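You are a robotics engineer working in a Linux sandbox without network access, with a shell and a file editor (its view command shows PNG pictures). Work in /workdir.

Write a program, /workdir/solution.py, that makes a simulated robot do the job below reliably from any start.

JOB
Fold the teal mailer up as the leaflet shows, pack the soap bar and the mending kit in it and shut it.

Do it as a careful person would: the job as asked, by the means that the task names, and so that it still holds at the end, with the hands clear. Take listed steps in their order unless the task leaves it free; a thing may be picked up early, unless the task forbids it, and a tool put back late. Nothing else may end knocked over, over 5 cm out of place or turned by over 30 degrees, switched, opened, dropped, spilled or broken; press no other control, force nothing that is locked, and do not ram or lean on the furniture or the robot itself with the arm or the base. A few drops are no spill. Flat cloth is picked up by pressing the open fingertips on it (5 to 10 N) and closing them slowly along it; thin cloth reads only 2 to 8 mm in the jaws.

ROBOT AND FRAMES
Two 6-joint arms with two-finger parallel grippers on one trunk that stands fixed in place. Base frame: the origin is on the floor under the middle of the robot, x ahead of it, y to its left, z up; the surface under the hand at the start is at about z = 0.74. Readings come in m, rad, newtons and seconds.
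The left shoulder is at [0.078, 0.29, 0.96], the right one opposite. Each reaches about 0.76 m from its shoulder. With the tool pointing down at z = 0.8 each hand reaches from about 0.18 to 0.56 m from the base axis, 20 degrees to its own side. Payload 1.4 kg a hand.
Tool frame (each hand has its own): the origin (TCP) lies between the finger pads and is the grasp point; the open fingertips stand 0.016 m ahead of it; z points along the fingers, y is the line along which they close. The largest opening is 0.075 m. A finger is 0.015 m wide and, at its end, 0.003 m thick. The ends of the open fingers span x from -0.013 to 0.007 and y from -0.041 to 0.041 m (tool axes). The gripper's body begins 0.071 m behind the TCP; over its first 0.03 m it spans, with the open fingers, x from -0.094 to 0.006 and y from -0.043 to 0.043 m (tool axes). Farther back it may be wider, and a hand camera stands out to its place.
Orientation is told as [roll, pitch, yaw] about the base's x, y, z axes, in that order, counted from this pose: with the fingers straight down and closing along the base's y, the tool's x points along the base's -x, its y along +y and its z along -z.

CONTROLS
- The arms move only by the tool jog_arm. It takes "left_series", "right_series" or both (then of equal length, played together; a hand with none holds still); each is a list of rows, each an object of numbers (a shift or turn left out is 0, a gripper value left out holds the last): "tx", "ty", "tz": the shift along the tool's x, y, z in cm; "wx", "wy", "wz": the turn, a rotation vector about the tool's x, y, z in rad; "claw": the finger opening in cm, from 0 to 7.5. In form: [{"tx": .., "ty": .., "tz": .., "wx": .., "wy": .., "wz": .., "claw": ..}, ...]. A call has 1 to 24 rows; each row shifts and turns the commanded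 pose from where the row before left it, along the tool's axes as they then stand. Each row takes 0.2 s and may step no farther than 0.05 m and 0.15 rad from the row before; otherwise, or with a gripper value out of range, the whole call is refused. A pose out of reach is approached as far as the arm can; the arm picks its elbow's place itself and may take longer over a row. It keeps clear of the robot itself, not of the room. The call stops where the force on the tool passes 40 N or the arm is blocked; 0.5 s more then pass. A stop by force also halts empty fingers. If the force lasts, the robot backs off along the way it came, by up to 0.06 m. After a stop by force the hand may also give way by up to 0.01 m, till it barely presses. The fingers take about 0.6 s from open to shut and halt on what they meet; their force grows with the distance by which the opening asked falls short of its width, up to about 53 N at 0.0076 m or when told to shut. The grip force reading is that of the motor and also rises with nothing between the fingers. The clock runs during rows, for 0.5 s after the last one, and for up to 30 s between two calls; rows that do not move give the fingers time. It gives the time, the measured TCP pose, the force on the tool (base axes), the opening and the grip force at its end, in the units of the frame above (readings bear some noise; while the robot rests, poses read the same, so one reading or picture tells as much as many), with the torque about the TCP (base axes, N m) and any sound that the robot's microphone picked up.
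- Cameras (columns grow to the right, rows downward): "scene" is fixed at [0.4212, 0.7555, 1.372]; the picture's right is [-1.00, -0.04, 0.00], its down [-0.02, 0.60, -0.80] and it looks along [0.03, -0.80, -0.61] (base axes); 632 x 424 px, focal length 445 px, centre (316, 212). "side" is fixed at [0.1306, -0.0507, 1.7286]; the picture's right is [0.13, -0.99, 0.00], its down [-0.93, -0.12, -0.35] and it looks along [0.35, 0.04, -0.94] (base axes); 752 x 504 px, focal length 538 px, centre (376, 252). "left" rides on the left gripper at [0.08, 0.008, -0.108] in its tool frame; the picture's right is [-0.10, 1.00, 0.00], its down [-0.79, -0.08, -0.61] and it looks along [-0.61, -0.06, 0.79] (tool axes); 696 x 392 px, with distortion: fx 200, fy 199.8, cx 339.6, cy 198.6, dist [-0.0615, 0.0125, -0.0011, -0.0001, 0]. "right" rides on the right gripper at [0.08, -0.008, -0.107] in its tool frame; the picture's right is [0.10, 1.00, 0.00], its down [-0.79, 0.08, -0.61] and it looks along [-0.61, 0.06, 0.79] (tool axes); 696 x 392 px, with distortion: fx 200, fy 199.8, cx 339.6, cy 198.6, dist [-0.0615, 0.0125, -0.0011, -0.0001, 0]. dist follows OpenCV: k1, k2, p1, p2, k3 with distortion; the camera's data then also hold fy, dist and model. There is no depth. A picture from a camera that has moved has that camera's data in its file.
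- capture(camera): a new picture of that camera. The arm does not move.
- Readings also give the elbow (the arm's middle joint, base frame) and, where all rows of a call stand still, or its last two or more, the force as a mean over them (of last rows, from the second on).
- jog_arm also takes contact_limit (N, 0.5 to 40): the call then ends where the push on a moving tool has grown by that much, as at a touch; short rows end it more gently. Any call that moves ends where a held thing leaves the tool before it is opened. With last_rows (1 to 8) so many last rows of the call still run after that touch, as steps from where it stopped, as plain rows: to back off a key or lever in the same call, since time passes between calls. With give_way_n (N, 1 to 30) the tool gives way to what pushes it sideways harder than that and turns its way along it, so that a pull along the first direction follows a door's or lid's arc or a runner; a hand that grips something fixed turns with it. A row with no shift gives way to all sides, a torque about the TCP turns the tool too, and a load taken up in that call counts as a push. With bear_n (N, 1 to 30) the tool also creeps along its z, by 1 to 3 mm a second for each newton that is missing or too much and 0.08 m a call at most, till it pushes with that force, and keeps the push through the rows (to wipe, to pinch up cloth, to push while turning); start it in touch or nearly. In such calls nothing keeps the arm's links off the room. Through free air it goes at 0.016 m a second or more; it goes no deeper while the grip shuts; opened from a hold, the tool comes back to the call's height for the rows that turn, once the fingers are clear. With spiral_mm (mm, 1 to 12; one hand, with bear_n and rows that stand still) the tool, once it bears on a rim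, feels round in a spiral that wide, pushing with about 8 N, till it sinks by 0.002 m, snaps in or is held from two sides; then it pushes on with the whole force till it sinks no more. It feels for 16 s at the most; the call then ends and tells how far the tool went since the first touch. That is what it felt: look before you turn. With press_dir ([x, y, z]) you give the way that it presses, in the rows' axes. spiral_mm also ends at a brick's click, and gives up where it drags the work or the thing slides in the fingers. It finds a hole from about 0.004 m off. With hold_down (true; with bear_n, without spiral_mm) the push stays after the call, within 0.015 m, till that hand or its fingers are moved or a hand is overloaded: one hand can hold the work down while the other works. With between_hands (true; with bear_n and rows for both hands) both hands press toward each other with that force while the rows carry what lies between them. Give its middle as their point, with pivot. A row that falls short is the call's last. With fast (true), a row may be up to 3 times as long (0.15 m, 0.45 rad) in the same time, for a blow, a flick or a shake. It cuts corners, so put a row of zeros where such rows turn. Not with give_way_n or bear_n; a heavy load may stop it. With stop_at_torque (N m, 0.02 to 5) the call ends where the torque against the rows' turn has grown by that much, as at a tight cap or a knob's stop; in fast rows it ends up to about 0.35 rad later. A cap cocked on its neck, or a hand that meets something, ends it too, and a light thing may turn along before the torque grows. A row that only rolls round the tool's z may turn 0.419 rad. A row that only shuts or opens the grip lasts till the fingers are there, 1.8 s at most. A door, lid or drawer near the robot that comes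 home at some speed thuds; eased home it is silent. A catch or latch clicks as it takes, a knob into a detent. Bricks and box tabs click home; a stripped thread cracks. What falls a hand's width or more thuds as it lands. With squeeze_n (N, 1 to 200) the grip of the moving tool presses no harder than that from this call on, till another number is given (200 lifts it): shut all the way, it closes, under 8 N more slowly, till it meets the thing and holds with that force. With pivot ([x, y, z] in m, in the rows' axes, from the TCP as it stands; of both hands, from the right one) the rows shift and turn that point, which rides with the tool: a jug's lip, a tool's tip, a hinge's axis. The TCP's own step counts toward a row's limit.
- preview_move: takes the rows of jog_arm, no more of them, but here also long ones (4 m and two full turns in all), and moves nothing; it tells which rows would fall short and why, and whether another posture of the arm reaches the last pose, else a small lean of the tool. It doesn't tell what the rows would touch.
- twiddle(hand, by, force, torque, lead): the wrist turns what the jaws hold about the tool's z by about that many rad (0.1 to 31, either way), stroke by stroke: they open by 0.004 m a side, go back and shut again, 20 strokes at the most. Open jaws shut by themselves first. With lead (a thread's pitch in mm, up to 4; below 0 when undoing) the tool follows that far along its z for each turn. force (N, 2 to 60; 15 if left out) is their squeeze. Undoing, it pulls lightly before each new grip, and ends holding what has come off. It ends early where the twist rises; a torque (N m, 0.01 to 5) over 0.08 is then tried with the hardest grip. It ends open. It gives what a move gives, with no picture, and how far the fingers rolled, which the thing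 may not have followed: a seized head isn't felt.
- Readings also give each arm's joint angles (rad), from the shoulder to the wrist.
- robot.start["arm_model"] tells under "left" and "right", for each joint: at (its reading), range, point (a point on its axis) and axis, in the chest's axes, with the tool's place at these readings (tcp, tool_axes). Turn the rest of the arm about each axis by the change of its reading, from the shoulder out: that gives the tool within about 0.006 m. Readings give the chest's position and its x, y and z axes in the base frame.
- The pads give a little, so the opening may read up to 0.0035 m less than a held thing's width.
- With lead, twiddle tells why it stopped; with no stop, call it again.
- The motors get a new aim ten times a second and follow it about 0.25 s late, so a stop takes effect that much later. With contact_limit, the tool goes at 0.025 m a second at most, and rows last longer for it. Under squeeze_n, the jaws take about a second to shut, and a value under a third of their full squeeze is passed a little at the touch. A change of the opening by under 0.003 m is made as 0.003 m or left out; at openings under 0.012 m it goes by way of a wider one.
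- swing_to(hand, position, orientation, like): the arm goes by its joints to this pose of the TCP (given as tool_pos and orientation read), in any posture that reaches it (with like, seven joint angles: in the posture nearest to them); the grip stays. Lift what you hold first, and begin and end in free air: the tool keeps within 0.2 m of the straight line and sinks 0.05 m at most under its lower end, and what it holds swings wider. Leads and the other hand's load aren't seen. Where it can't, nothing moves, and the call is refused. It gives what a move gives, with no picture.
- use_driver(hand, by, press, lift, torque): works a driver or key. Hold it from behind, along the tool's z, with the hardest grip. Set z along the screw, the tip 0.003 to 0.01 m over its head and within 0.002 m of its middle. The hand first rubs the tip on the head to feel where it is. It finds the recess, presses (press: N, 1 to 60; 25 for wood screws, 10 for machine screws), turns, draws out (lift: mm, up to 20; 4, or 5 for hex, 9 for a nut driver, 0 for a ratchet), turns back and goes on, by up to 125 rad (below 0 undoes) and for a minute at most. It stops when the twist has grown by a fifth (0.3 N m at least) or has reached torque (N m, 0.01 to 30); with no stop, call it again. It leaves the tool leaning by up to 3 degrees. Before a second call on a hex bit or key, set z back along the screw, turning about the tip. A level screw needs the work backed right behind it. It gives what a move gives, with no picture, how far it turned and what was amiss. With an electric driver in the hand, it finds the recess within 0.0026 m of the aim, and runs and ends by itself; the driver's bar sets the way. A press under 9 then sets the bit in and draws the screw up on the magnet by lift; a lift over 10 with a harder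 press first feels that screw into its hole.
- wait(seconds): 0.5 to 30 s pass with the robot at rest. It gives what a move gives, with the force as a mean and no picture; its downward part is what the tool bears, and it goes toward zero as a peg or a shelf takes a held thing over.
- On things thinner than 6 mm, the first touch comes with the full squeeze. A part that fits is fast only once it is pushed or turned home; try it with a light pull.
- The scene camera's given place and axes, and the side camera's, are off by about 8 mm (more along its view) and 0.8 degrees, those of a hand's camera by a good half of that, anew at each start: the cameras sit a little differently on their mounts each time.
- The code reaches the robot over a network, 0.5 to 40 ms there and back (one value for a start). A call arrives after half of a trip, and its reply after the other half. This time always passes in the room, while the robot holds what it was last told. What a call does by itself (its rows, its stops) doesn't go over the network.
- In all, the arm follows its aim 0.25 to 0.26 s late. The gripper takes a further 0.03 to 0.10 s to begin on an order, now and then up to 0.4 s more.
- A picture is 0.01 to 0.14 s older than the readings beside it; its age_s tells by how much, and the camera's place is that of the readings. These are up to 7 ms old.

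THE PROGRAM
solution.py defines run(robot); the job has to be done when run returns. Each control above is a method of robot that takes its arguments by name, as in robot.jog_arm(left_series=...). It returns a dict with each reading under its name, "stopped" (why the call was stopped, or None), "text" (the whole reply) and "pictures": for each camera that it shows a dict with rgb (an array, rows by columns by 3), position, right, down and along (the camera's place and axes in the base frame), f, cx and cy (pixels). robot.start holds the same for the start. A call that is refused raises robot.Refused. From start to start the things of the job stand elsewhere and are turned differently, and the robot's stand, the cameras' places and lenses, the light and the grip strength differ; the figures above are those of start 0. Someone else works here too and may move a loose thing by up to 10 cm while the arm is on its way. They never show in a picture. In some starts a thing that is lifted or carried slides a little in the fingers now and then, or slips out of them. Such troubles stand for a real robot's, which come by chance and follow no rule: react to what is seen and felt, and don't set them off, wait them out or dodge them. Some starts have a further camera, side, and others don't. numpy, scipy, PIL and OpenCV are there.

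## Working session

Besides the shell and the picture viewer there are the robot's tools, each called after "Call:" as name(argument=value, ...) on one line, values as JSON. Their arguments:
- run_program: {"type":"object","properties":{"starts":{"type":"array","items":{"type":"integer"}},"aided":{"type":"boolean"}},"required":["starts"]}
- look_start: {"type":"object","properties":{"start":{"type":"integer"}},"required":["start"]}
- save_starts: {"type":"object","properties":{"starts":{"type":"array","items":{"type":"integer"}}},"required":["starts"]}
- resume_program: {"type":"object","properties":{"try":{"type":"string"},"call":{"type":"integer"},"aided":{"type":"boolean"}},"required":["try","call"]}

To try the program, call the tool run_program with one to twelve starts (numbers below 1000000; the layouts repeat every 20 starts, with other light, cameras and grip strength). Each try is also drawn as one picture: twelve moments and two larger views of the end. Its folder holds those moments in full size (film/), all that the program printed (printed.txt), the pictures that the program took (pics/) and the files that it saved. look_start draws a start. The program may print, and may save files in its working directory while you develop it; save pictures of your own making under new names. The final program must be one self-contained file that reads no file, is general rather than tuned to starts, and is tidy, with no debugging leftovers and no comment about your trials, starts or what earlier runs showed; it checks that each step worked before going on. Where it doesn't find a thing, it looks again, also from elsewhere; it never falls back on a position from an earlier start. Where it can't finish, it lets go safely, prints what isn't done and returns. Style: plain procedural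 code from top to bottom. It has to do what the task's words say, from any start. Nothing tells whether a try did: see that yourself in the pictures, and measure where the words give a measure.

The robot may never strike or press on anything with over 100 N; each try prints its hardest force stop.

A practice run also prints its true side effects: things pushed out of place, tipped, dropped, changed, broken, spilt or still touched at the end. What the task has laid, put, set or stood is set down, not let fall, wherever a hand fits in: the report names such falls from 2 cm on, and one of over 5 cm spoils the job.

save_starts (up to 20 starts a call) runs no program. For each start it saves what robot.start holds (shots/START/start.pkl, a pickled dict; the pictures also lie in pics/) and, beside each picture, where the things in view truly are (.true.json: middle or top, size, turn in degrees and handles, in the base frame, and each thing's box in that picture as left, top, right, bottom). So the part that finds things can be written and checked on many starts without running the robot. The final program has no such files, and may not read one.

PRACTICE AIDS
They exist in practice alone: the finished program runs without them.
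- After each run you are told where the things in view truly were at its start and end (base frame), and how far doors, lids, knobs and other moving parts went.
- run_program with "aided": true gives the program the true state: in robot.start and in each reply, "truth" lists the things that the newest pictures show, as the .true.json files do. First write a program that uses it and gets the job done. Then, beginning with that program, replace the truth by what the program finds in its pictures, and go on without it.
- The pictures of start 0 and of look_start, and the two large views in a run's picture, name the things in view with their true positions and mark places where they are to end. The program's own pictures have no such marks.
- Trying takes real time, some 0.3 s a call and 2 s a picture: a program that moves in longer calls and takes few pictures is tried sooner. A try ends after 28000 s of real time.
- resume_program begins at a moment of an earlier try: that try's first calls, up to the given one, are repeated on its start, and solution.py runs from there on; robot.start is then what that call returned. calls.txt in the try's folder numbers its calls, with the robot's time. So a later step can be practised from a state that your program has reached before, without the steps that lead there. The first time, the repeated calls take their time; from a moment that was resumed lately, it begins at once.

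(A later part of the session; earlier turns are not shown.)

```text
truly, at the end (base frame, m): teal mailer middle [0.384, -0.012, 0.741], turned -94.0 degrees; soap bar middle [0.383, 0.019, 0.752], turned 177.0 degrees; teal mailer inside top [0.388, -0.012, 0.743], turned -94.0 degrees; mending kit middle [0.383, -0.041, 0.752], turned 175.0 degrees; teal mailer right wall top middle [0.379, -0.097, 0.805], turned to 82.1 degrees (shut 90.0, open 0.0); teal mailer left wall top middle [0.39, 0.073, 0.805], turned to 80.5 degrees (shut 90.0, open 0.0); teal mailer right outer wall middle [0.379, -0.1, 0.773], turned to 89.6 degrees (shut 90.0, open 0.0); teal mailer right front ear middle [0.349, -0.095, 0.772], turned to 89.5 degrees (shut 90.0, open 0.0); teal mailer left front ear middle [0.359, 0.075, 0.772], turned to 89.5 degrees (shut 90.0, open 0.0); teal mailer right inner wall middle [0.379, -0.093, 0.774], turned to 97.2 degrees (shut 90.0, open 0.0); teal mailer left outer wall middle [0.39, 0.076, 0.773], turned to 89.6 degrees (shut 90.0, open 0.0); teal mailer right lid wing middle [0.381, -0.085, 0.779], turned to 100.5 degrees (shut 90.0, open 0.0); teal mailer left inner wall middle [0.39, 0.069, 0.775], turned to 98.7 degrees (shut 90.0, open 0.0); teal mailer left lid wing middle [0.39, 0.064, 0.779], turned to 91.3 degrees (shut 90.0, open 0.0); teal mailer right back ear middle [0.409, -0.099, 0.771], turned to 89.5 degrees (shut 90.0, open 0.0); teal mailer left back ear middle [0.419, 0.071, 0.771], turned to 89.5 degrees (shut 90.0, open 0.0)
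truly, parts that move: teal mailer left inner wall turns from 90 (shut) to 0 (open) degrees: 0 at the start, -0.1 to 111.7 on the way, 98.7 at the end; teal mailer right inner wall turns from 90 (shut) to 0 (open) degrees: 0 at the start, 0 to 106.4 on the way, 97.2 at the end; teal mailer right front ear turns from 90 (shut) to 0 (open) degrees: -0 at the start, -74.7 to 168.2 on the way, 89.5 at the end; teal mailer left wall top turns from 90 (shut) to 0 (open) degrees: 0 at the start, 0 to 97.7 on the way, 80.5 at the end; teal mailer left outer wall turns from 90 (shut) to 0 (open) degrees: -0 at the start, -0.4 to 90.5 on the way, 89.6 at the end; teal mailer left front ear turns from 90 (shut) to 0 (open) degrees: -0 at the start, -74.7 to 172 on the way, 89.5 at the end; teal mailer front wall turns from 90 (shut) to 0 (open) degrees: 0 at the start, 0 to 160.9 on the way, 89.2 at the end; teal mailer right wall top turns from 90 (shut) to 0 (open) degrees: 0 at the start, 0 to 99.2 on the way, 82.1 at the end
The mailer is folded, packed and shut.

start 7015: the program ran to its end; ended at 776 s after 417 calls; force stops 0; side effects: none; picture: runs/100_start7015/film.png
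truly, at the start (base frame, m): teal mailer middle [0.348, -0.006, 0.741], turned -124.0 degrees; soap bar middle [0.431, 0.367, 0.749], turned 149.0 degrees; teal mailer inside top [0.351, -0.009, 0.743], turned -124.0 degrees; mending kit middle [0.425, -0.328, 0.749], turned 140.0 degrees; teal mailer left front ear middle [0.34, 0.131, 0.741], turned to -0.0 degrees (shut 90.0, open 0.0); teal mailer left wall top middle [0.435, 0.121, 0.741], turned to 0.0 degrees (shut 90.0, open 0.0); teal mailer left outer wall middle [0.416, 0.093, 0.741], turned to -0.0 degrees (shut 90.0, open 0.0); teal mailer left inner wall middle [0.455, 0.15, 0.741], turned to 0.0 degrees (shut 90.0, open 0.0); teal mailer right outer wall middle [0.28, -0.105, 0.741], turned to -0.0 degrees (shut 90.0, open 0.0); teal mailer right wall top middle [0.26, -0.134, 0.741], turned to 0.0 degrees (shut 90.0, open 0.0); teal mailer right back ear middle [0.355, -0.144, 0.741], turned to 0.0 degrees (shut 90.0, open 0.0); teal mailer right inner wall middle [0.241, -0.162, 0.741], turned to 0.0 degrees (shut 90.0, open 0.0); teal mailer front wall middle [0.277, 0.042, 0.741], turned to 0.0 degrees (shut 90.0, open 0.0); teal mailer right front ear middle [0.217, -0.048, 0.741], turned to -0.0 degrees (shut 90.0, open 0.0); teal mailer right lid wing middle [0.431, -0.185, 0.741], turned to 0.0 degrees (shut 90.0, open 0.0); teal mailer back wall middle [0.418, -0.055, 0.741], turned to -0.0 degrees (shut 90.0, open 0.0)
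truly, at the end (base frame, m): teal mailer middle [0.393, -0.005, 0.741], turned -92.0 degrees; teal mailer inside top [0.397, -0.006, 0.743], turned -92.0 degrees; mending kit middle [0.391, -0.038, 0.752], turned 178.0 degrees; teal mailer right wall top middle [0.39, -0.091, 0.805], turned to 82.1 degrees (shut 90.0, open 0.0); teal mailer left wall top middle [0.397, 0.08, 0.805], turned to 80.6 degrees (shut 90.0, open 0.0); teal mailer left front ear middle [0.366, 0.081, 0.772], turned to 89.5 degrees (shut 90.0, open 0.0); teal mailer right outer wall middle [0.39, -0.094, 0.773], turned to 89.6 degrees (shut 90.0, open 0.0); teal mailer right front ear middle [0.359, -0.089, 0.772], turned to 89.5 degrees (shut 90.0, open 0.0); teal mailer left outer wall middle [0.397, 0.083, 0.773], turned to 89.6 degrees (shut 90.0, open 0.0); teal mailer right inner wall middle [0.39, -0.087, 0.774], turned to 97.2 degrees (shut 90.0, open 0.0); teal mailer right lid wing middle [0.391, -0.081, 0.779], turned to 92.6 degrees (shut 90.0, open 0.0); teal mailer left inner wall middle [0.396, 0.076, 0.775], turned to 98.6 degrees (shut 90.0, open 0.0); teal mailer left lid wing middle [0.397, 0.071, 0.779], turned to 92.2 degrees (shut 90.0, open 0.0); teal mailer right back ear middle [0.419, -0.092, 0.771], turned to 89.5 degrees (shut 90.0, open 0.0); teal mailer left back ear middle [0.426, 0.078, 0.771], turned to 89.5 degrees (shut 90.0, open 0.0); teal mailer lid middle [0.393, -0.005, 0.802], turned to 91.3 degrees (shut 90.0, open 0.0)
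truly, parts that move: teal mailer left front ear turns from 90 (shut) to 0 (open) degrees: -0 at the start, -76.4 to 168.1 on the way, 89.5 at the end; teal mailer left wall top turns from 90 (shut) to 0 (open) degrees: 0 at the start, 0 to 96.1 on the way, 80.6 at the end; teal mailer left outer wall turns from 90 (shut) to 0 (open) degrees: -0 at the start, -3.8 to 90.4 on the way, 89.6 at the end; teal mailer left inner wall turns from 90 (shut) to 0 (open) degrees: 0 at the start, 0 to 109.9 on the way, 98.6 at the end; teal mailer right outer wall turns from 90 (shut) to 0 (open) degrees: -0 at the start, -0 to 90.4 on the way, 89.6 at the end; teal mailer right wall top turns from 90 (shut) to 0 (open) degrees: 0 at the start, 0 to 99.4 on the way, 82.1 at the end; teal mailer right back ear turns from 90 (shut) to 0 (open) degrees: 0 at the start, -75.5 to 172 on the way, 89.5 at the end; teal mailer right inner wall turns from 90 (shut) to 0 (open) degrees: 0 at the start, 0 to 108.4 on the way, 97.2 at the end
The mailer is folded, packed and shut.

start 8017: the program ran to its end; ended at 774 s after 403 calls; force stops 0; side effects: none; picture: runs/100_start8017/film.png
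truly, at the start (base frame, m): teal mailer middle [0.466, 0.156, 0.741], turned -96.0 degrees; soap bar middle [0.395, 0.374, 0.749], turned -94.0 degrees; teal mailer inside top [0.47, 0.156, 0.743], turned -96.0 degrees; mending kit middle [0.498, -0.251, 0.749], turned -16.0 degrees; teal mailer left inner wall middle [0.487, 0.344, 0.741], turned to 0.0 degrees (shut 90.0, open 0.0); striped t-shirt middle [0.518, -0.661, 0.772], its own corners (two of the hem, then the upper outer ends) [[0.439, -0.665, 0.741], [0.511, -0.657, 0.741], [0.567, -0.759, 0.741], [0.463, -0.584, 0.741]], the middle of its top edge [0.602, -0.683, 0.745], 20% lying open; teal mailer left front ear middle [0.395, 0.274, 0.741], turned to -0.0 degrees (shut 90.0, open 0.0); teal mailer left wall top middle [0.483, 0.31, 0.741], turned to 0.0 degrees (shut 90.0, open 0.0); teal mailer left outer wall middle [0.48, 0.276, 0.741], turned to -0.0 degrees (shut 90.0, open 0.0)
truly, at the end (base frame, m): teal mailer middle [0.396, 0.006, 0.741], turned -89.0 degrees; soap bar middle [0.4, 0.032, 0.752], turned -179.0 degrees; teal mailer inside top [0.4, 0.006, 0.743], turned -89.0 degrees; mending kit middle [0.399, -0.026, 0.752], turned 2.0 degrees; teal mailer right wall top middle [0.397, -0.08, 0.805], turned to 81.2 degrees (shut 90.0, open 0.0); teal mailer left wall top middle [0.395, 0.091, 0.805], turned to 80.6 degrees (shut 90.0, open 0.0); teal mailer left front ear middle [0.364, 0.09, 0.772], turned to 89.5 degrees (shut 90.0, open 0.0); teal mailer right front ear middle [0.366, -0.08, 0.772], turned to 89.5 degrees (shut 90.0, open 0.0); teal mailer right outer wall middle [0.397, -0.083, 0.773], turned to 89.6 degrees (shut 90.0, open 0.0); teal mailer left outer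 wall middle [0.395, 0.094, 0.773], turned to 89.6 degrees (shut 90.0, open 0.0); teal mailer right inner wall middle [0.397, -0.076, 0.775], turned to 98.1 degrees (shut 90.0, open 0.0); teal mailer right lid wing middle [0.398, -0.071, 0.779], turned to 91.7 degrees (shut 90.0, open 0.0); teal mailer left inner wall middle [0.395, 0.087, 0.775], turned to 98.7 degrees (shut 90.0, open 0.0); teal mailer left lid wing middle [0.396, 0.082, 0.779], turned to 92.1 degrees (shut 90.0, open 0.0); teal mailer right back ear middle [0.426, -0.079, 0.771], turned to 89.5 degrees (shut 90.0, open 0.0); teal mailer left back ear middle [0.424, 0.091, 0.771], turned to 89.5 degrees (shut 90.0, open 0.0)
truly, parts that move: teal mailer left inner wall turns from 90 (shut) to 0 (open) degrees: 0 at the start, 0 to 109.3 on the way, 98.7 at the end; teal mailer left front ear turns from 90 (shut) to 0 (open) degrees: -0 at the start, -78.7 to 169.6 on the way, 89.5 at the end; teal mailer left wall top turns from 90 (shut) to 0 (open) degrees: 0 at the start, 0 to 96.9 on the way, 80.6 at the end; teal mailer left outer wall turns from 90 (shut) to 0 (open) degrees: -0 at the start, -2.8 to 90.4 on the way, 89.6 at the end; teal mailer front wall turns from 90 (shut) to 0 (open) degrees: 0 at the start, 0 to 161.7 on the way, 89.2 at the end; teal mailer right inner wall turns from 90 (shut) to 0 (open) degrees: 0 at the start, 0 to 107.7 on the way, 98.1 at the end; teal mailer right wall top turns from 90 (shut) to 0 (open) degrees: 0 at the start, -0.3 to 99.4 on the way, 81.2 at the end; teal mailer right outer wall turns from 90 (shut) to 0 (open) degrees: -0 at the start, -0 to 90.4 on the way, 89.6 at the end
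The mailer is folded, packed and shut.

start 9013: the program ran to its end; ended at 759 s after 403 calls; force stops 0; side effects: none; picture: runs/100_start9013/film.png
truly, at the start (base frame, m): teal mailer middle [0.32, 0.027, 0.741], turned -68.0 degrees; soap bar middle [0.394, 0.261, 0.749], turned 62.0 degrees; teal mailer inside top [0.324, 0.028, 0.743], turned -68.0 degrees; mending kit middle [0.285, -0.394, 0.749], turned -109.0 degrees; teal mailer left back ear middle [0.358, 0.159, 0.741], turned to 0.0 degrees (shut 90.0, open 0.0); teal mailer right front ear middle [0.282, -0.105, 0.741], turned to -0.0 degrees (shut 90.0, open 0.0); teal mailer right outer wall middle [0.365, -0.085, 0.741], turned to -0.0 degrees (shut 90.0, open 0.0); teal mailer right wall top middle [0.378, -0.117, 0.741], turned to 0.0 degrees (shut 90.0, open 0.0); teal mailer left lid wing middle [0.441, 0.183, 0.741], turned to 0.0 degrees (shut 90.0, open 0.0); teal mailer right inner wall middle [0.39, -0.149, 0.741], turned to 0.0 degrees (shut 90.0, open 0.0); teal mailer left outer wall middle [0.276, 0.138, 0.741], turned to -0.0 degrees (shut 90.0, open 0.0); teal mailer left wall top middle [0.263, 0.171, 0.741], turned to 0.0 degrees (shut 90.0, open 0.0); teal mailer left inner wall middle [0.25, 0.202, 0.741], turned to 0.0 degrees (shut 90.0, open 0.0); teal mailer back wall middle [0.4, 0.058, 0.741], turned to -0.0 degrees (shut 90.0, open 0.0); teal mailer front wall middle [0.241, -0.005, 0.741], turned to 0.0 degrees (shut 90.0, open 0.0); teal mailer lid middle [0.478, 0.089, 0.741], turned to -0.0 degrees (shut 90.0, open 0.0)
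truly, at the end (base frame, m): teal mailer middle [0.397, -0.014, 0.741], turned -94.0 degrees; soap bar middle [0.403, 0.018, 0.752], turned -5.0 degrees; teal mailer inside top [0.401, -0.014, 0.743], turned -94.0 degrees; mending kit middle [0.395, -0.044, 0.752], turned -4.0 degrees; teal mailer right wall top middle [0.392, -0.099, 0.805], turned to 81.7 degrees (shut 90.0, open 0.0); teal mailer left wall top middle [0.402, 0.071, 0.805], turned to 80.8 degrees (shut 90.0, open 0.0); teal mailer right front ear middle [0.361, -0.097, 0.772], turned to 89.5 degrees (shut 90.0, open 0.0); teal mailer right outer wall middle [0.391, -0.102, 0.773], turned to 89.6 degrees (shut 90.0, open 0.0); teal mailer left front ear middle [0.372, 0.073, 0.772], turned to 89.5 degrees (shut 90.0, open 0.0); teal mailer left outer wall middle [0.403, 0.075, 0.773], turned to 89.6 degrees (shut 90.0, open 0.0); teal mailer right inner wall middle [0.392, -0.095, 0.775], turned to 97.6 degrees (shut 90.0, open 0.0); teal mailer right lid wing middle [0.393, -0.086, 0.779], turned to 100.7 degrees (shut 90.0, open 0.0); teal mailer left inner wall middle [0.402, 0.068, 0.775], turned to 98.5 degrees (shut 90.0, open 0.0); teal mailer left lid wing middle [0.403, 0.062, 0.779], turned to 91.5 degrees (shut 90.0, open 0.0); teal mailer right back ear middle [0.421, -0.101, 0.771], turned to 89.5 degrees (shut 90.0, open 0.0); teal mailer left back ear middle [0.432, 0.069, 0.771], turned to 89.5 degrees (shut 90.0, open 0.0)
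truly, parts that move: teal mailer left back ear turns from 90 (shut) to 0 (open) degrees: 0 at the start, -77 to 172 on the way, 89.5 at the end; teal mailer right front ear turns from 90 (shut) to 0 (open) degrees: -0 at the start, -74.9 to 172 on the way, 89.5 at the end; teal mailer right outer wall turns from 90 (shut) to 0 (open) degrees: -0 at the start, -0 to 90.4 on the way, 89.6 at the end; teal mailer right wall top turns from 90 (shut) to 0 (open) degrees: 0 at the start, 0 to 99.2 on the way, 81.7 at the end; teal mailer left lid wing turns from 90 (shut) to 0 (open) degrees: 0 at the start, 0 to 172 on the way, 91.5 at the end; teal mailer right inner wall turns from 90 (shut) to 0 (open) degrees: 0 at the start, 0 to 105.7 on the way, 97.6 at the end; teal mailer left outer wall turns from 90 (shut) to 0 (open) degrees: -0 at the start, -0.2 to 90.4 on the way, 89.6 at the end; teal mailer left wall top turns from 90 (shut) to 0 (open) degrees: 0 at the start, 0 to 97.3 on the way, 80.8 at the end
The mailer is folded, packed and shut.

start 10001: the program ran to its end; ended at 795 s after 423 calls; force stops 0; side effects: none; picture: runs/100_start10001/film.png
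truly, at the start (base frame, m): teal mailer middle [0.387, 0.164, 0.741], turned -119.0 degrees; soap bar middle [0.389, 0.405, 0.749], turned -18.0 degrees; teal mailer inside top [0.391, 0.162, 0.743], turned -119.0 degrees; mending kit middle [0.44, -0.246, 0.749], turned 104.0 degrees; teal mailer left front ear middle [0.365, 0.3, 0.741], turned to -0.0 degrees (shut 90.0, open 0.0); teal mailer left outer wall middle [0.445, 0.269, 0.741], turned to -0.0 degrees (shut 90.0, open 0.0); teal mailer front wall middle [0.312, 0.205, 0.741], turned to 0.0 degrees (shut 90.0, open 0.0); teal mailer left wall top middle [0.461, 0.3, 0.741], turned to 0.0 degrees (shut 90.0, open 0.0); teal mailer left inner wall middle [0.478, 0.33, 0.741], turned to 0.0 degrees (shut 90.0, open 0.0); teal mailer left back ear middle [0.513, 0.219, 0.741], turned to 0.0 degrees (shut 90.0, open 0.0); teal mailer right front ear middle [0.261, 0.109, 0.741], turned to -0.0 degrees (shut 90.0, open 0.0); teal mailer back wall middle [0.462, 0.123, 0.741], turned to -0.0 degrees (shut 90.0, open 0.0); striped t-shirt middle [0.468, -0.66, 0.772], its own corners (two of the hem, then the upper outer ends) [[0.389, -0.665, 0.741], [0.461, -0.656, 0.741], [0.518, -0.759, 0.741], [0.414, -0.584, 0.741]], the middle of its top edge [0.552, -0.683, 0.745], 20% lying open; teal mailer right outer wall middle [0.33, 0.058, 0.741], turned to -0.0 degrees (shut 90.0, open 0.0); teal mailer left lid wing middle [0.584, 0.171, 0.741], turned to 0.0 degrees (shut 90.0, open 0.0); teal mailer right wall top middle [0.313, 0.028, 0.741], turned to 0.0 degrees (shut 90.0, open 0.0)
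truly, at the end (base frame, m): teal mailer middle [0.394, 0.003, 0.741], turned -89.0 degrees; soap bar middle [0.4, 0.03, 0.752], turned 2.0 degrees; teal mailer inside top [0.398, 0.003, 0.743], turned -89.0 degrees; mending kit middle [0.394, -0.03, 0.752], turned -179.0 degrees; teal mailer right wall top middle [0.395, -0.082, 0.805], turned to 80.7 degrees (shut 90.0, open 0.0); teal mailer left wall top middle [0.393, 0.088, 0.805], turned to 80.7 degrees (shut 90.0, open 0.0); teal mailer right front ear middle [0.364, -0.082, 0.772], turned to 89.5 degrees (shut 90.0, open 0.0); teal mailer right outer wall middle [0.395, -0.086, 0.773], turned to 89.6 degrees (shut 90.0, open 0.0); teal mailer left front ear middle [0.363, 0.088, 0.772], turned to 89.5 degrees (shut 90.0, open 0.0); teal mailer left outer wall middle [0.393, 0.091, 0.773], turned to 89.6 degrees (shut 90.0, open 0.0); teal mailer right inner wall middle [0.395, -0.078, 0.775], turned to 98.6 degrees (shut 90.0, open 0.0); teal mailer right lid wing middle [0.396, -0.073, 0.779], turned to 91.4 degrees (shut 90.0, open 0.0); teal mailer left inner wall middle [0.393, 0.084, 0.775], turned to 98.5 degrees (shut 90.0, open 0.0); teal mailer left lid wing middle [0.394, 0.079, 0.779], turned to 92.3 degrees (shut 90.0, open 0.0); teal mailer right back ear middle [0.425, -0.082, 0.771], turned to 89.5 degrees (shut 90.0, open 0.0); teal mailer left back ear middle [0.423, 0.088, 0.771], turned to 89.5 degrees (shut 90.0, open 0.0)
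truly, parts that move: teal mailer left front ear turns from 90 (shut) to 0 (open) degrees: -0 at the start, -78.2 to 164.5 on the way, 89.5 at the end; teal mailer left outer wall turns from 90 (shut) to 0 (open) degrees: -0 at the start, -4.8 to 90.4 on the way, 89.6 at the end; teal mailer front wall turns from 90 (shut) to 0 (open) degrees: 0 at the start, 0 to 161.6 on the way, 89.2 at the end; teal mailer left wall top turns from 90 (shut) to 0 (open) degrees: 0 at the start, 0 to 98.4 on the way, 80.7 at the end; teal mailer left inner wall turns from 90 (shut) to 0 (open) degrees: 0 at the start, 0 to 111.4 on the way, 98.5 at the end; teal mailer left back ear turns from 90 (shut) to 0 (open) degrees: 0 at the start, -77.7 to 172 on the way, 89.5 at the end; teal mailer right front ear turns from 90 (shut) to 0 (open) degrees: -0 at the start, -78.2 to 170.7 on the way, 89.5 at the end; teal mailer back wall turns from 90 (shut) to 0 (open) degrees: -0 at the start, -0.4 to 161.3 on the way, 91.2 at the end
The mailer is folded, packed and shut.

start 11002: the program ran to its end; ended at 758 s after 398 calls; force stops 0; side effects: none; picture: runs/100_start11002/film.png
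truly, at the start (base frame, m): teal mailer middle [0.393, -0.157, 0.741], turned -78.0 degrees; soap bar middle [0.365, 0.246, 0.749], turned 29.0 degrees; teal mailer inside top [0.397, -0.156, 0.743], turned -78.0 degrees; mending kit middle [0.381, -0.439, 0.749], turned 48.0 degrees; teal mailer left inner wall middle [0.353, 0.028, 0.741], turned to 0.0 degrees (shut 90.0, open 0.0); teal mailer left front ear middle [0.288, -0.069, 0.741], turned to -0.0 degrees (shut 90.0, open 0.0); teal mailer left wall top middle [0.36, -0.006, 0.741], turned to 0.0 degrees (shut 90.0, open 0.0); teal mailer left outer wall middle [0.368, -0.04, 0.741], turned to -0.0 degrees (shut 90.0, open 0.0); teal mailer right front ear middle [0.334, -0.281, 0.741], turned to -0.0 degrees (shut 90.0, open 0.0); teal mailer front wall middle [0.31, -0.175, 0.741], turned to 0.0 degrees (shut 90.0, open 0.0); teal mailer left back ear middle [0.452, -0.033, 0.741], turned to 0.0 degrees (shut 90.0, open 0.0); teal mailer right outer wall middle [0.418, -0.274, 0.741], turned to -0.0 degrees (shut 90.0, open 0.0); teal mailer right wall top middle [0.426, -0.309, 0.741], turned to 0.0 degrees (shut 90.0, open 0.0); teal mailer right inner wall middle [0.433, -0.342, 0.741], turned to 0.0 degrees (shut 90.0, open 0.0); teal mailer right back ear middle [0.498, -0.246, 0.741], turned to 0.0 degrees (shut 90.0, open 0.0); teal mailer back wall middle [0.477, -0.139, 0.741], turned to -0.0 degrees (shut 90.0, open 0.0)
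truly, at the end (base frame, m): teal mailer middle [0.391, 0.004, 0.741], turned -87.0 degrees; soap bar middle [0.393, 0.032, 0.752], turned 3.0 degrees; teal mailer inside top [0.395, 0.004, 0.743], turned -87.0 degrees; mending kit middle [0.39, -0.029, 0.752], turned 2.0 degrees; teal mailer right wall top middle [0.395, -0.081, 0.805], turned to 81.4 degrees (shut 90.0, open 0.0); teal mailer left wall top middle [0.387, 0.089, 0.805], turned to 81.6 degrees (shut 90.0, open 0.0); teal mailer right front ear middle [0.364, -0.083, 0.772], turned to 89.5 degrees (shut 90.0, open 0.0); teal mailer right outer wall middle [0.395, -0.085, 0.773], turned to 89.6 degrees (shut 90.0, open 0.0); teal mailer left front ear middle [0.357, 0.087, 0.772], turned to 89.5 degrees (shut 90.0, open 0.0); teal mailer left outer wall middle [0.387, 0.092, 0.773], turned to 89.6 degrees (shut 90.0, open 0.0); teal mailer right inner wall middle [0.395, -0.078, 0.775], turned to 97.9 degrees (shut 90.0, open 0.0); teal mailer right lid wing middle [0.395, -0.072, 0.779], turned to 91.9 degrees (shut 90.0, open 0.0); teal mailer left inner wall middle [0.387, 0.085, 0.775], turned to 97.7 degrees (shut 90.0, open 0.0); teal mailer left lid wing middle [0.389, 0.08, 0.779], turned to 91.3 degrees (shut 90.0, open 0.0); teal mailer left back ear middle [0.417, 0.09, 0.771], turned to 89.5 degrees (shut 90.0, open 0.0); teal mailer lid middle [0.391, 0.004, 0.802], turned to 91.3 degrees (shut 90.0, open 0.0)
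truly, parts that move: teal mailer left inner wall turns from 90 (shut) to 0 (open) degrees: 0 at the start, 0 to 109.7 on the way, 97.7 at the end; teal mailer left front ear turns from 90 (shut) to 0 (open) degrees: -0 at the start, -78.8 to 166.5 on the way, 89.5 at the end; teal mailer left wall top turns from 90 (shut) to 0 (open) degrees: 0 at the start, -0.1 to 98.5 on the way, 81.6 at the end; teal mailer left outer wall turns from 90 (shut) to 0 (open) degrees: -0 at the start, -0.3 to 90.4 on the way, 89.6 at the end; teal mailer right front ear turns from 90 (shut) to 0 (open) degrees: -0 at the start, -78.8 to 172 on the way, 89.5 at the end; teal mailer front wall turns from 90 (shut) to 0 (open) degrees: 0 at the start, 0 to 161.7 on the way, 89.2 at the end; teal mailer left back ear turns from 90 (shut) to 0 (open) degrees: 0 at the start, -78.1 to 172 on the way, 89.5 at the end; teal mailer right outer wall turns from 90 (shut) to 0 (open) degrees: -0 at the start, -0 to 90.4 on the way, 89.6 at the end
The mailer is folded, packed and shut.

start 12003: the program ran to its end; ended at 772 s after 404 calls; force stops 0; side effects: none; picture: runs/100_start12003/film.png
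truly, at the start (base frame, m): teal mailer middle [0.275, 0.007, 0.741], turned -104.0 degrees; soap bar middle [0.402, 0.251, 0.749], turned -63.0 degrees; teal mailer inside top [0.279, 0.006, 0.743], turned -104.0 degrees; mending kit middle [0.37, -0.348, 0.749], turned 110.0 degrees; striped t-shirt middle [0.418, -0.761, 0.772], its own corners (two of the hem, then the upper outer ends) [[0.339, -0.765, 0.741], [0.411, -0.757, 0.741], [0.467, -0.859, 0.741], [0.363, -0.684, 0.741]], the middle of its top edge [0.502, -0.783, 0.745], 20% lying open; teal mailer left inner wall middle [0.319, 0.19, 0.741], turned to 0.0 degrees (shut 90.0, open 0.0); teal mailer left wall top middle [0.311, 0.157, 0.741], turned to 0.0 degrees (shut 90.0, open 0.0); teal mailer right inner wall middle [0.23, -0.177, 0.741], turned to 0.0 degrees (shut 90.0, open 0.0); teal mailer left outer wall middle [0.303, 0.123, 0.741], turned to -0.0 degrees (shut 90.0, open 0.0)
truly, at the end (base frame, m): teal mailer middle [0.391, -0.002, 0.741], turned -92.0 degrees; soap bar middle [0.397, 0.027, 0.752], turned -2.0 degrees; teal mailer inside top [0.395, -0.002, 0.743], turned -92.0 degrees; mending kit middle [0.392, -0.034, 0.752], turned 179.0 degrees; teal mailer right wall top middle [0.389, -0.087, 0.805], turned to 81.6 degrees (shut 90.0, open 0.0); teal mailer left wall top middle [0.393, 0.083, 0.805], turned to 81.1 degrees (shut 90.0, open 0.0); teal mailer right outer wall middle [0.388, -0.09, 0.773], turned to 89.6 degrees (shut 90.0, open 0.0); teal mailer right front ear middle [0.358, -0.086, 0.772], turned to 89.5 degrees (shut 90.0, open 0.0); teal mailer left front ear middle [0.363, 0.084, 0.772], turned to 89.5 degrees (shut 90.0, open 0.0); teal mailer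 right inner wall middle [0.389, -0.083, 0.775], turned to 97.6 degrees (shut 90.0, open 0.0); teal mailer left outer wall middle [0.393, 0.087, 0.773], turned to 89.6 degrees (shut 90.0, open 0.0); teal mailer right lid wing middle [0.39, -0.077, 0.779], turned to 94.1 degrees (shut 90.0, open 0.0); teal mailer left inner wall middle [0.393, 0.08, 0.775], turned to 98.2 degrees (shut 90.0, open 0.0); teal mailer left lid wing middle [0.394, 0.074, 0.779], turned to 92.5 degrees (shut 90.0, open 0.0); teal mailer right back ear middle [0.418, -0.088, 0.771], turned to 89.5 degrees (shut 90.0, open 0.0); teal mailer left back ear middle [0.423, 0.082, 0.771], turned to 89.5 degrees (shut 90.0, open 0.0)
truly, parts that move: teal mailer left inner wall turns from 90 (shut) to 0 (open) degrees: 0 at the start, 0 to 110.4 on the way, 98.2 at the end; teal mailer left wall top turns from 90 (shut) to 0 (open) degrees: 0 at the start, 0 to 97.2 on the way, 81.1 at the end; teal mailer right inner wall turns from 90 (shut) to 0 (open) degrees: 0 at the start, 0 to 105.5 on the way, 97.6 at the end; teal mailer left outer wall turns from 90 (shut) to 0 (open) degrees: -0 at the start, -1.4 to 90.4 on the way, 89.6 at the end; teal mailer right back ear turns from 90 (shut) to 0 (open) degrees: 0 at the start, -77.4 to 172 on the way, 89.5 at the end; teal mailer right wall top turns from 90 (shut) to 0 (open) degrees: 0 at the start, 0 to 98.9 on the way, 81.6 at the end; teal mailer right outer wall turns from 90 (shut) to 0 (open) degrees: -0 at the start, -0 to 90.4 on the way, 89.6 at the end; teal mailer left front ear turns from 90 (shut) to 0 (open) degrees: -0 at the start, -78.4 to 167.3 on the way, 89.5 at the end
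The mailer is folded, packed and shut.
```

```bash
cd /workdir; ls; ls runs | tail -20; ls runs/100_start4008 runs/100_start4008/film; wc -l solution.py; cmp solution.py dev/main.py; cmp solution.py dev/v1.py
```

```text
dev
pics
runs
shots
solution.py
start0
v
099_start18
099_start19
099_start20
099_start21
099_start22
099_start23
099_start7
099_start9
100_start10001
100_start1004
100_start11002
100_start12003
100_start2005
100_start3006
100_start4008
100_start5010
100_start6012
100_start7015
100_start8017
100_start9013
runs/100_start4008:
calls.txt
film
film.png
pics
printed.txt
solution.py

runs/100_start4008/film:
00_0s.png
01_32s.png
02_56s.png
03_92s.png
04_141s.png
05_178s.png
06_254s.png
07_322s.png
08_447s.png
09_618s.png
10_688s.png
11_788s.png
1644 solution.py
```

```bash
cd /workdir; sed -n 1,420p dev/p/a_base.py
```

```text
"""Fold the teal mailer, pack the soap bar and the mending kit in it, and shut it.

Lengths are in mm, angles in degrees (joint angles in rad) and forces in N. Places are given in
the mailer's frame unless said otherwise: its origin is on the table under the middle of the
mailer's floor, u points toward the lid, v to the left and z up. A hand, or a side of the mailer,
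is named by its sign s: +1 is left and -1 is right.
"""
import itertools
import re
from collections import Counter, namedtuple
from contextlib import suppress
from functools import partial
from types import SimpleNamespace

import cv2
import numpy as np
from scipy.ndimage import map_coordinates
from scipy.optimize import least_squares
from scipy.spatial.transform import Rotation

LEFT, RIGHT = 1, -1
SIDES = (LEFT, RIGHT)
HAND = {LEFT: "left", RIGHT: "right"}
TABLE_Z = 740.0
DOWN = np.diag([-1.0, 1.0, -1.0])

S = SimpleNamespace()  # what the program knows of the robot and of the things


class Trouble(Exception):
    """A step cannot go on as planned."""


# ---------------------------------------------------------------- geometry

def sind(a):
    return np.sin(np.radians(a))


def cosd(a):
    return np.cos(np.radians(a))


def vec(*a):
    return np.array(a, float)


def unit(a):
    return a / (np.linalg.norm(a, axis=-1, keepdims=True) + 1e-12)


def rot(rotvec):
    return cv2.Rodrigues(np.asarray(rotvec, float))[0]


def rotvec(axes):
    return cv2.Rodrigues(np.ascontiguousarray(axes))[0].ravel()


def rx(a):
    return rot([np.radians(a), 0, 0])


def ry(a):
    return rot([0, np.radians(a), 0])


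def rz(a):
    return rot([0, 0, np.radians(a)])


def to_base(p, belief=None):
    """A place in the mailer's frame, told in the base frame."""
    x, y, yaw = (S.belief if belief is None else belief)[:3]
    return p @ rz(yaw).T + vec(x, y, TABLE_Z)


def from_base(p, belief=None):
    """A place in the base frame, told in the mailer's frame."""
    x, y, yaw = (S.belief if belief is None else belief)[:3]
    return (p - vec(x, y, TABLE_Z)) @ rz(yaw)


# ---------------------------------------------------------------- the mailer's shape

CARD = 3.0
LOCKED = (90, 81, 98)  # the creases of a finished side: outer wall, wall top, inner wall
Panel = namedtuple("Panel", "name parent hinge axis range outline")


def rectangle(u0, u1, v0, v1):
    return [(u0, v0), (u1, v0), (u1, v1), (u0, v1)]


def list_panels():
    """The panels of the flat blank, each after the one that it hangs on."""
    tuck = [(222, 72.5), (259, 72.5), (273, 67), (279, 53)]
    ear = [(58, 85), (114, 85), (113.5, 110), (99, 135), (61, 135), (58, 132)]
    wing = [(120, 77), (124.5, 95), (132, 105), (143, 115), (164, 131), (197, 131), (215.5, 77)]
    inner = [(-51.5, 158), (51.5, 158), (48.5, 220), (-48.5, 220)]
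    rows = [("floor", None, (0, 0), (0, 1), (0, 0), rectangle(-54, 54, -88, 88)),
            ("front", "floor", (-54, 0), (0, 1), (0, 105), rectangle(-116.5, -54, -85, 85)),
            ("back", "floor", (54, 0), (0, -1), (0, 105), rectangle(54, 117, -85, 85)),
            ("lid", "back", (117, 0), (0, -1), (-44, 93), rectangle(117, 222, -77, 77)),
            ("tuck", "lid", (222, 0), (0, -1), (-8, 93), tuck + [(u, -v) for u, v in tuck[::-1]])]
    for s in SIDES:
        for name, parent, hinge, limits, outline in (
                ("front ear", "front", 85, (-56, 109), [(-u, v) for u, v in ear]),
                ("back ear", "back", 85, (-56, 109), ear),
                ("wing", "lid", 77, (-20, 109), wing),
                ("outer", "floor", 88, (-2, 91), rectangle(-55.5, 55.5, 88, 151.4)),
                ("top", ("outer", s), 151.4, (0, 93), rectangle(-52, 52, 151.4, 158)),
                ("inner", ("top", s), 158, (0, 105), inner)):
            rows.append(((name, s), parent, (0, s * hinge), (s, 0), limits, [(u, s * v) for u, v in outline]))
    return [Panel(name, parent, vec(*hinge, CARD / 2), vec(*axis, 0), limits, vec(*outline))
            for name, parent, hinge, axis, limits, outline in rows]


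PANELS = list_panels()
INDEX = {panel.name: k for k, panel in enumerate(PANELS)}


def describe_panels():
    """Each panel's bounding planes, points along its rims, and the creases that move it."""
    planes, rims, moved_by = [], [], np.eye(len(PANELS), dtype=bool)
    for k, panel in enumerate(PANELS):
        if panel.parent:
            moved_by[k] |= moved_by[INDEX[panel.parent]]
        creases = [p for p in PANELS[1:] if panel.name in (p.name, p.parent)]
        corners = np.c_[panel.outline, np.zeros(len(panel.outline))]
        faces = [(0, 0, 1, CARD, True), (0, 0, -1, 0, True)]
        for a, b in zip(corners, np.roll(corners, -1, 0)):
            along = unit(b - a)
            out = np.cross(along, [0, 0, 1])
            out *= np.sign(out @ (a - corners.mean(0)))
            creased = any(abs(along @ p.axis) > 0.999 and abs(out @ (a - p.hinge)) < 0.1 for p in creases)
            faces.append((*out, out @ a + 0.8 * creased, creased))
            count = int(np.linalg.norm(b - a) / 6)
            for i, z in itertools.product(range(count), (0, CARD)):
                rims.append((*(a + (b - a) * (i + 0.5) / count + 0.8 * creased * out + [0, 0, z]), *along, k))
        planes.append(vec(*faces))
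    return planes, vec(*rims), moved_by


PLANES, RIMS, MOVED_BY = describe_panels()


def panel_frames(folds):
    """Axes and origins that carry the flat panels to where these folds put them."""
    axes, origins = np.tile(np.eye(3), (len(PANELS), 1, 1)), np.zeros((len(PANELS), 3))
    for k, panel in enumerate(PANELS[1:], 1):
        parent, turn = INDEX[panel.parent], rot(panel.axis * np.radians(folds[k]))
        axes[k] = axes[parent] @ turn
        origins[k] = axes[parent] @ (panel.hinge - turn @ panel.hinge) + origins[parent]
    return axes, origins


def panel_corners(folds):
    return [np.c_[panel.outline, np.full(len(panel.outline), CARD / 2)] @ axes.T + origin
            for panel, axes, origin in zip(PANELS, *panel_frames(folds))]


def panel_points(folds):
    """Points spread over the faces of all panels."""
    return np.vstack([c.mean(0) + share * (points - c.mean(0)) for c in panel_corners(folds)
                      for share, points in ((0.8, c), (0.8, (c + np.roll(c, 1, 0)) / 2), (0.35, c))])


def fold(name):
    return S.folds[INDEX[name]]


# ---------------------------------------------------------------- the arms

JOINTS = [0, 1, 3, 4, 5, 6]  # the joints that move, among the seven that are read
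STIFFNESS = vec(75, 72, 75, 10, 10, 10)  # N m per rad
FRICTION_LAG = np.radians([0.22, 0.75, 0.65, 0.47, 0.42, 0.27])
TIP = vec(0, 0, 16)

# The belief holds the mailer's x, y and yaw and, for each arm, the errors of its joints (6), of
# its shoulder's place (3), of its camera's axes (3) and place (3), and its shoulder's lean (2).
ARM_PART = {LEFT: slice(3, 20), RIGHT: slice(20, 37)}
ARM_DOUBT = vec(*[1.2] * 6, *[5] * 3, *[0.5] * 3, *[0.8] * 3, 1, 1)
ARM_DRIFT = vec(*[0.04] * 3, *[0.08] * 3, *[0.15] * 3, *[0] * 8)

Pose = namedtuple("Pose", "place axes opening wrench")


def read_arm(start, s):
    model, chest = start["arm_model"][HAND[s]], vec(*start["chest position"])
    return SimpleNamespace(
        rest=vec(*model["at"])[JOINTS], range=vec(*model["range"])[JOINTS],
        points=(vec(*model["point"])[JOINTS] + chest) * 1000, axes=unit(vec(*model["axis"])[JOINTS]),
        tool=(vec(*model["tcp"]) + chest) * 1000, tool_axes=rot(rotvec_of(vec(*model["tool_axes"]).T)))


def rotvec_of(rounded_axes):
    return Rotation.from_matrix(rounded_axes).as_rotvec()


def forward(s, joints):
    """The TCP's place and axes in the base frame, and the Jacobian there."""
    arm, turn, shift, axes, points = S.arms[s], np.eye(3), np.zeros(3), [], []
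    for axis, point, angle in zip(arm.axes, arm.points, joints - arm.rest):
        axes.append(turn @ axis)
        points.append(turn @ point + shift)
        turn = turn @ rot(axis * angle)
        shift = points[-1] - turn @ point
    place = turn @ arm.tool + shift
    return place, turn @ arm.tool_axes, np.vstack([np.cross(axes, place - vec(*points)).T, vec(*axes).T])


def inverse(s, place, axes, joints):
    """Joints for a pose, and by how much the fingertips miss it. At a joint's end the tool leans."""
    low, high = S.arms[s].range.T + vec(0.05, -0.05)[:, None]
    low[2] = max(low[2], 0.26)  # an arm stretched straight sticks
    for _ in range(40):
        p, a, jacobian = forward(s, joints)
        jacobian[:3] += np.cross(jacobian[3:].T, a @ TIP).T
        jacobian[3:] *= 30
        error = np.r_[place + axes @ TIP - p - a @ TIP, 30 * rotvec(axes @ a.T)]
        free = np.ones(6)
        for _ in range(2):
            usable = jacobian * free
            step = np.linalg.solve(usable.T @ usable + np.eye(6), usable.T @ error)
            free[((joints <= low) & (step < 0)) | ((joints >= high) & (step > 0))] = 0
        if abs(step).max() < 2e-5:
            break
        joints = np.clip(joints + step * min(1, 0.3 / abs(step).max()), low, high)
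    return joints, np.linalg.norm(error[:3]) + 0.3 * np.linalg.norm(error[3:])


def read_tool(s, reply):
    axes = Rotation.from_euler("xyz", reply[HAND[s] + "_orientation"]).as_matrix() @ DOWN
    return vec(*reply[HAND[s] + "_tool_pos"]) * 1000, axes


def read_joints(s):
    """The model's joint angles for the tool pose that was read last."""
    place, axes = read_tool(s, S.reply)
    joints = vec(*S.reply[HAND[s] + "_joint angles"])[JOINTS]
    for _ in range(4):
        p, a, jacobian = forward(s, joints)
        joints = joints + np.linalg.lstsq(jacobian, np.r_[place - p, rotvec(axes @ a.T)], rcond=1e-6)[0]
    return joints


def joint_errors(s, joints, belief):
    """How far the links lie from what the motors read: fixed offsets, and the wrist's sag."""
    _, axes, jacobian = forward(s, joints)
    lift = jacobian[2] + np.cross(jacobian[3:].T, axes @ vec(-40, 0, -110))[:, 2]
    return np.radians(belief[ARM_PART[s]][:6] - 0.0066 * lift * vec(0, 0, 0, 1, 1, 0))


def shoulder(s, belief):
    """The turn and shift that carry the model's arm to where the true arm stands."""
    errors, origin = belief[ARM_PART[s]], S.arms[s].points[0]
    lean = rot(np.radians([errors[15], errors[16], 0]))
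    return lean, origin - lean @ origin + errors[6:9]


def tool_pose(s, joints, belief):
    place, axes, _ = forward(s, joints + joint_errors(s, joints, belief))
    lean, shift = shoulder(s, belief)
    return from_base(lean @ place + shift, belief), rz(-belief[2]) @ lean @ axes


def joints_for(s, place, axes, near):
    lean, shift = shoulder(s, S.belief)
    joints, miss = inverse(s, (to_base(place) - shift) @ lean, lean.T @ rz(S.belief[2]) @ axes,
                           near + joint_errors(s, near, S.belief))
    return joints - joint_errors(s, joints, S.belief), miss


def pose(point, axes, opening=0, force=(0, 0, 0), tip=TIP):
    """The pose that brings a point of the fingers (tip, in tool axes) to a place, pushing with a force."""
    lever = axes @ vec(*tip)
    return Pose(vec(*point) - lever, axes, opening, np.r_[force, np.cross(lever, force) / 1000])


def shifted(p, *by):
    """A pose moved by some way, without its push."""
    return p._replace(place=p.place + vec(*by), wrench=np.zeros(6))


def turned(p, centre, turn):
    return p._replace(place=centre + turn @ (p.place - centre), axes=turn @ p.axes)


def upright(s, tilt=0, pitch=0):
    """Jaws closing along v; the wrist tilted to its own side and pitched toward the robot."""
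    return rx(-s * tilt) @ ry(-pitch) @ DOWN


def leaning(s, lean, toward, spin):
    """The wrist leant toward a bearing (0 the robot, 90 its own side), and spun about the fingers."""
    return rz(-s * toward) @ ry(-lean) @ rz(s * (toward + spin)) @ DOWN


def aim(s):
    """The pose that a hand was last sent to."""
    arm = S.arms[s]
    return Pose(*tool_pose(s, arm.aim, S.belief), arm.opening, arm.wrench)


def fingertips(s):
    place, axes = tool_pose(s, read_joints(s), S.belief)
    return place + axes @ TIP


def opening(s):
    return S.reply[HAND[s] + "_opening"] * 1000


def call(control, **arguments):
    try:
        reply = getattr(S.robot, control)(**arguments)
    except S.robot.Refused as why:
        raise Trouble(f"the robot refused a call: {why}") from None
    if "left_tool_pos" in reply:
        S.reply = reply
    S.clicks += sum(line.count("click") for line in reply["text"].splitlines() if "heard" in line)
    return reply


def command(s):
    """Joint commands that make a soft arm stay at its aim against friction and give its push."""
    arm, yaw = S.arms[s], rz(S.belief[2])
    wrench = np.r_[yaw @ arm.wrench[:3] / 1000, yaw @ arm.wrench[3:]]
    joints = arm.aim + forward(s, arm.aim)[2].T @ wrench / STIFFNESS + arm.lag
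    return np.clip(joints, arm.range[:, 0] + 0.005, arm.range[:, 1] - 0.005)


def move(paths, speed=150, turn=0.7, rest=0, **options):
    """Take the hands through their lists of poses, in step with each other."""
    paths = {s: [path] if isinstance(path, Pose) else path for s, path in paths.items()}
    plan, last = {s: [] for s in paths}, {s: aim(s) for s in paths}
    before = {s: dict(vars(S.arms[s])) for s in paths}
    for i in range(max(map(len, paths.values()))):
        goals = {s: path[min(i, len(path) - 1)] for s, path in paths.items()}
        count = int(np.ceil(max(rows_needed(s, last[s], goals[s], speed, turn) for s in paths)))
        for (s, b), row in itertools.product(goals.items(), range(count)):
            arm, a, t = S.arms[s], last[s], (row + 1) / count
            joints, miss = joints_for(s, a.place + t * (b.place - a.place),
                                      a.axes @ rot(t * rotvec(a.axes.T @ b.axes)), arm.aim)
            if miss > 6:
                for side in paths:
                    vars(S.arms[side]).update(before[side])
                raise Trouble(f"a pose is out of the {HAND[s]} arm's reach")
            arm.lag = np.clip(arm.lag + 6 * (joints - arm.aim), -FRICTION_LAG, FRICTION_LAG)
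            arm.aim, arm.wrench = joints, a.wrench + t * (b.wrench - a.wrench)
            arm.opening = a.opening + t * (b.opening - a.opening)
            plan[s].append((command(s), arm.opening))
        last = goals
    play({s: rows + rows[-1:] * rest for s, rows in plan.items()}, **options)


def steer(s, path):
    """Take a hand through poses one by one, making up each time for how far its fingertips missed the last."""
    offset = np.zeros(3)
    for goal in path:
        move({s: goal._replace(place=goal.place + offset)}, speed=40, turn=0.4)
        offset = np.clip(offset + 0.7 * (goal.place + goal.axes @ TIP - fingertips(s)), -18, 18)


def rows_needed(s, a, b, speed, turn):
    near = joints_for(s, a.place, a.axes, S.arms[s].aim)[0]
    far = joints_for(s, b.place, b.axes, near)[0]
    return max(1, np.linalg.norm(b.place - a.place) / (0.2 * speed), abs(far - near).max() / (0.2 * turn),
               np.linalg.norm(rotvec(a.axes.T @ b.axes)) / min(0.2 * turn, 0.1),
               np.linalg.norm(b.wrench[:3] - a.wrench[:3]) / 3)


def play(plan, **options):
    """Send planned joint commands and openings as rows of jog_arm."""
    shortfall, resting = 0, [f"({HAND[s]} hand)" for s in SIDES if s not in plan] * 2
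    while any(plan.values()):
        series = {HAND[s] + "_series": [row_to(s, *step) for step in steps[:24]] for s, steps in plan.items()}
        reply = call("jog_arm", **series, **options)
        for metres in re.findall(r"short by ([\d.]+) m", reply["text"]):
            shortfall = max(shortfall, 1000 * float(metres))
            for s in plan:
                S.arms[s].adrift = True
        why = reply["stopped"]
        if not why:
            plan = {s: steps[24:] for s, steps in plan.items()}
            continue
        # A stop leaves both arms' commands where the arms are. The move goes on if only
        # card has left the fingers or, twice at most, if a jolt has reached the hand that holds the box.
        harmless = "left the tool" in why or (resting and resting.pop() in why)
        row = re.search(r"row (\d+)", why) if harmless else None
        length = max(map(len, plan.values()))
        for s, arm in S.arms.items():
            steps = plan.get(s, [(arm.sent, arm.opening)] * length)
            arm.sent, arm.adrift = read_joints(s), True
            if row:
                steps = steps[min(int(row[1]), length) - 1:]
                plan[s] = [(arm.sent + t * (steps[0][0] - arm.sent), steps[0][1]) for t in (0.2, 0.4, 0.6, 0.8)] + steps
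            else:
                arm.aim, arm.wrench, arm.lag, arm.opening = arm.sent, np.zeros(6), np.zeros(6), min(opening(s), 75)
        if not row:
            raise Trouble(f"a move was cut short ({why})")
    if shortfall > 22:
        raise Trouble("a move fell short")


def row_to(s, joints, claw):
    (a, a_axes, _), (b, b_axes, _) = forward(s, S.arms[s].sent), forward(s, joints)
    S.arms[s].sent = joints
    values = (*((b - a) @ a_axes / 10), *rotvec(a_axes.T @ b_axes), np.clip(claw, 0, 75) / 10)
    return dict(zip(("tx", "ty", "tz", "wx", "wy", "wz", "claw"), map(float, values)))


def realign(s):
    """Rows are steps, so errors stay: tell a hand in free air its commanded pose outright."""
    arm = S.arms[s]
    place, axes, _ = forward(s, arm.sent)
    call("swing_to", hand=HAND[s], position=(place / 1000).tolist(), like=np.insert(arm.sent, 2, 0).tolist(),
         orientation=Rotation.from_matrix(axes @ DOWN).as_euler("xyz").tolist())
    arm.adrift = False
```

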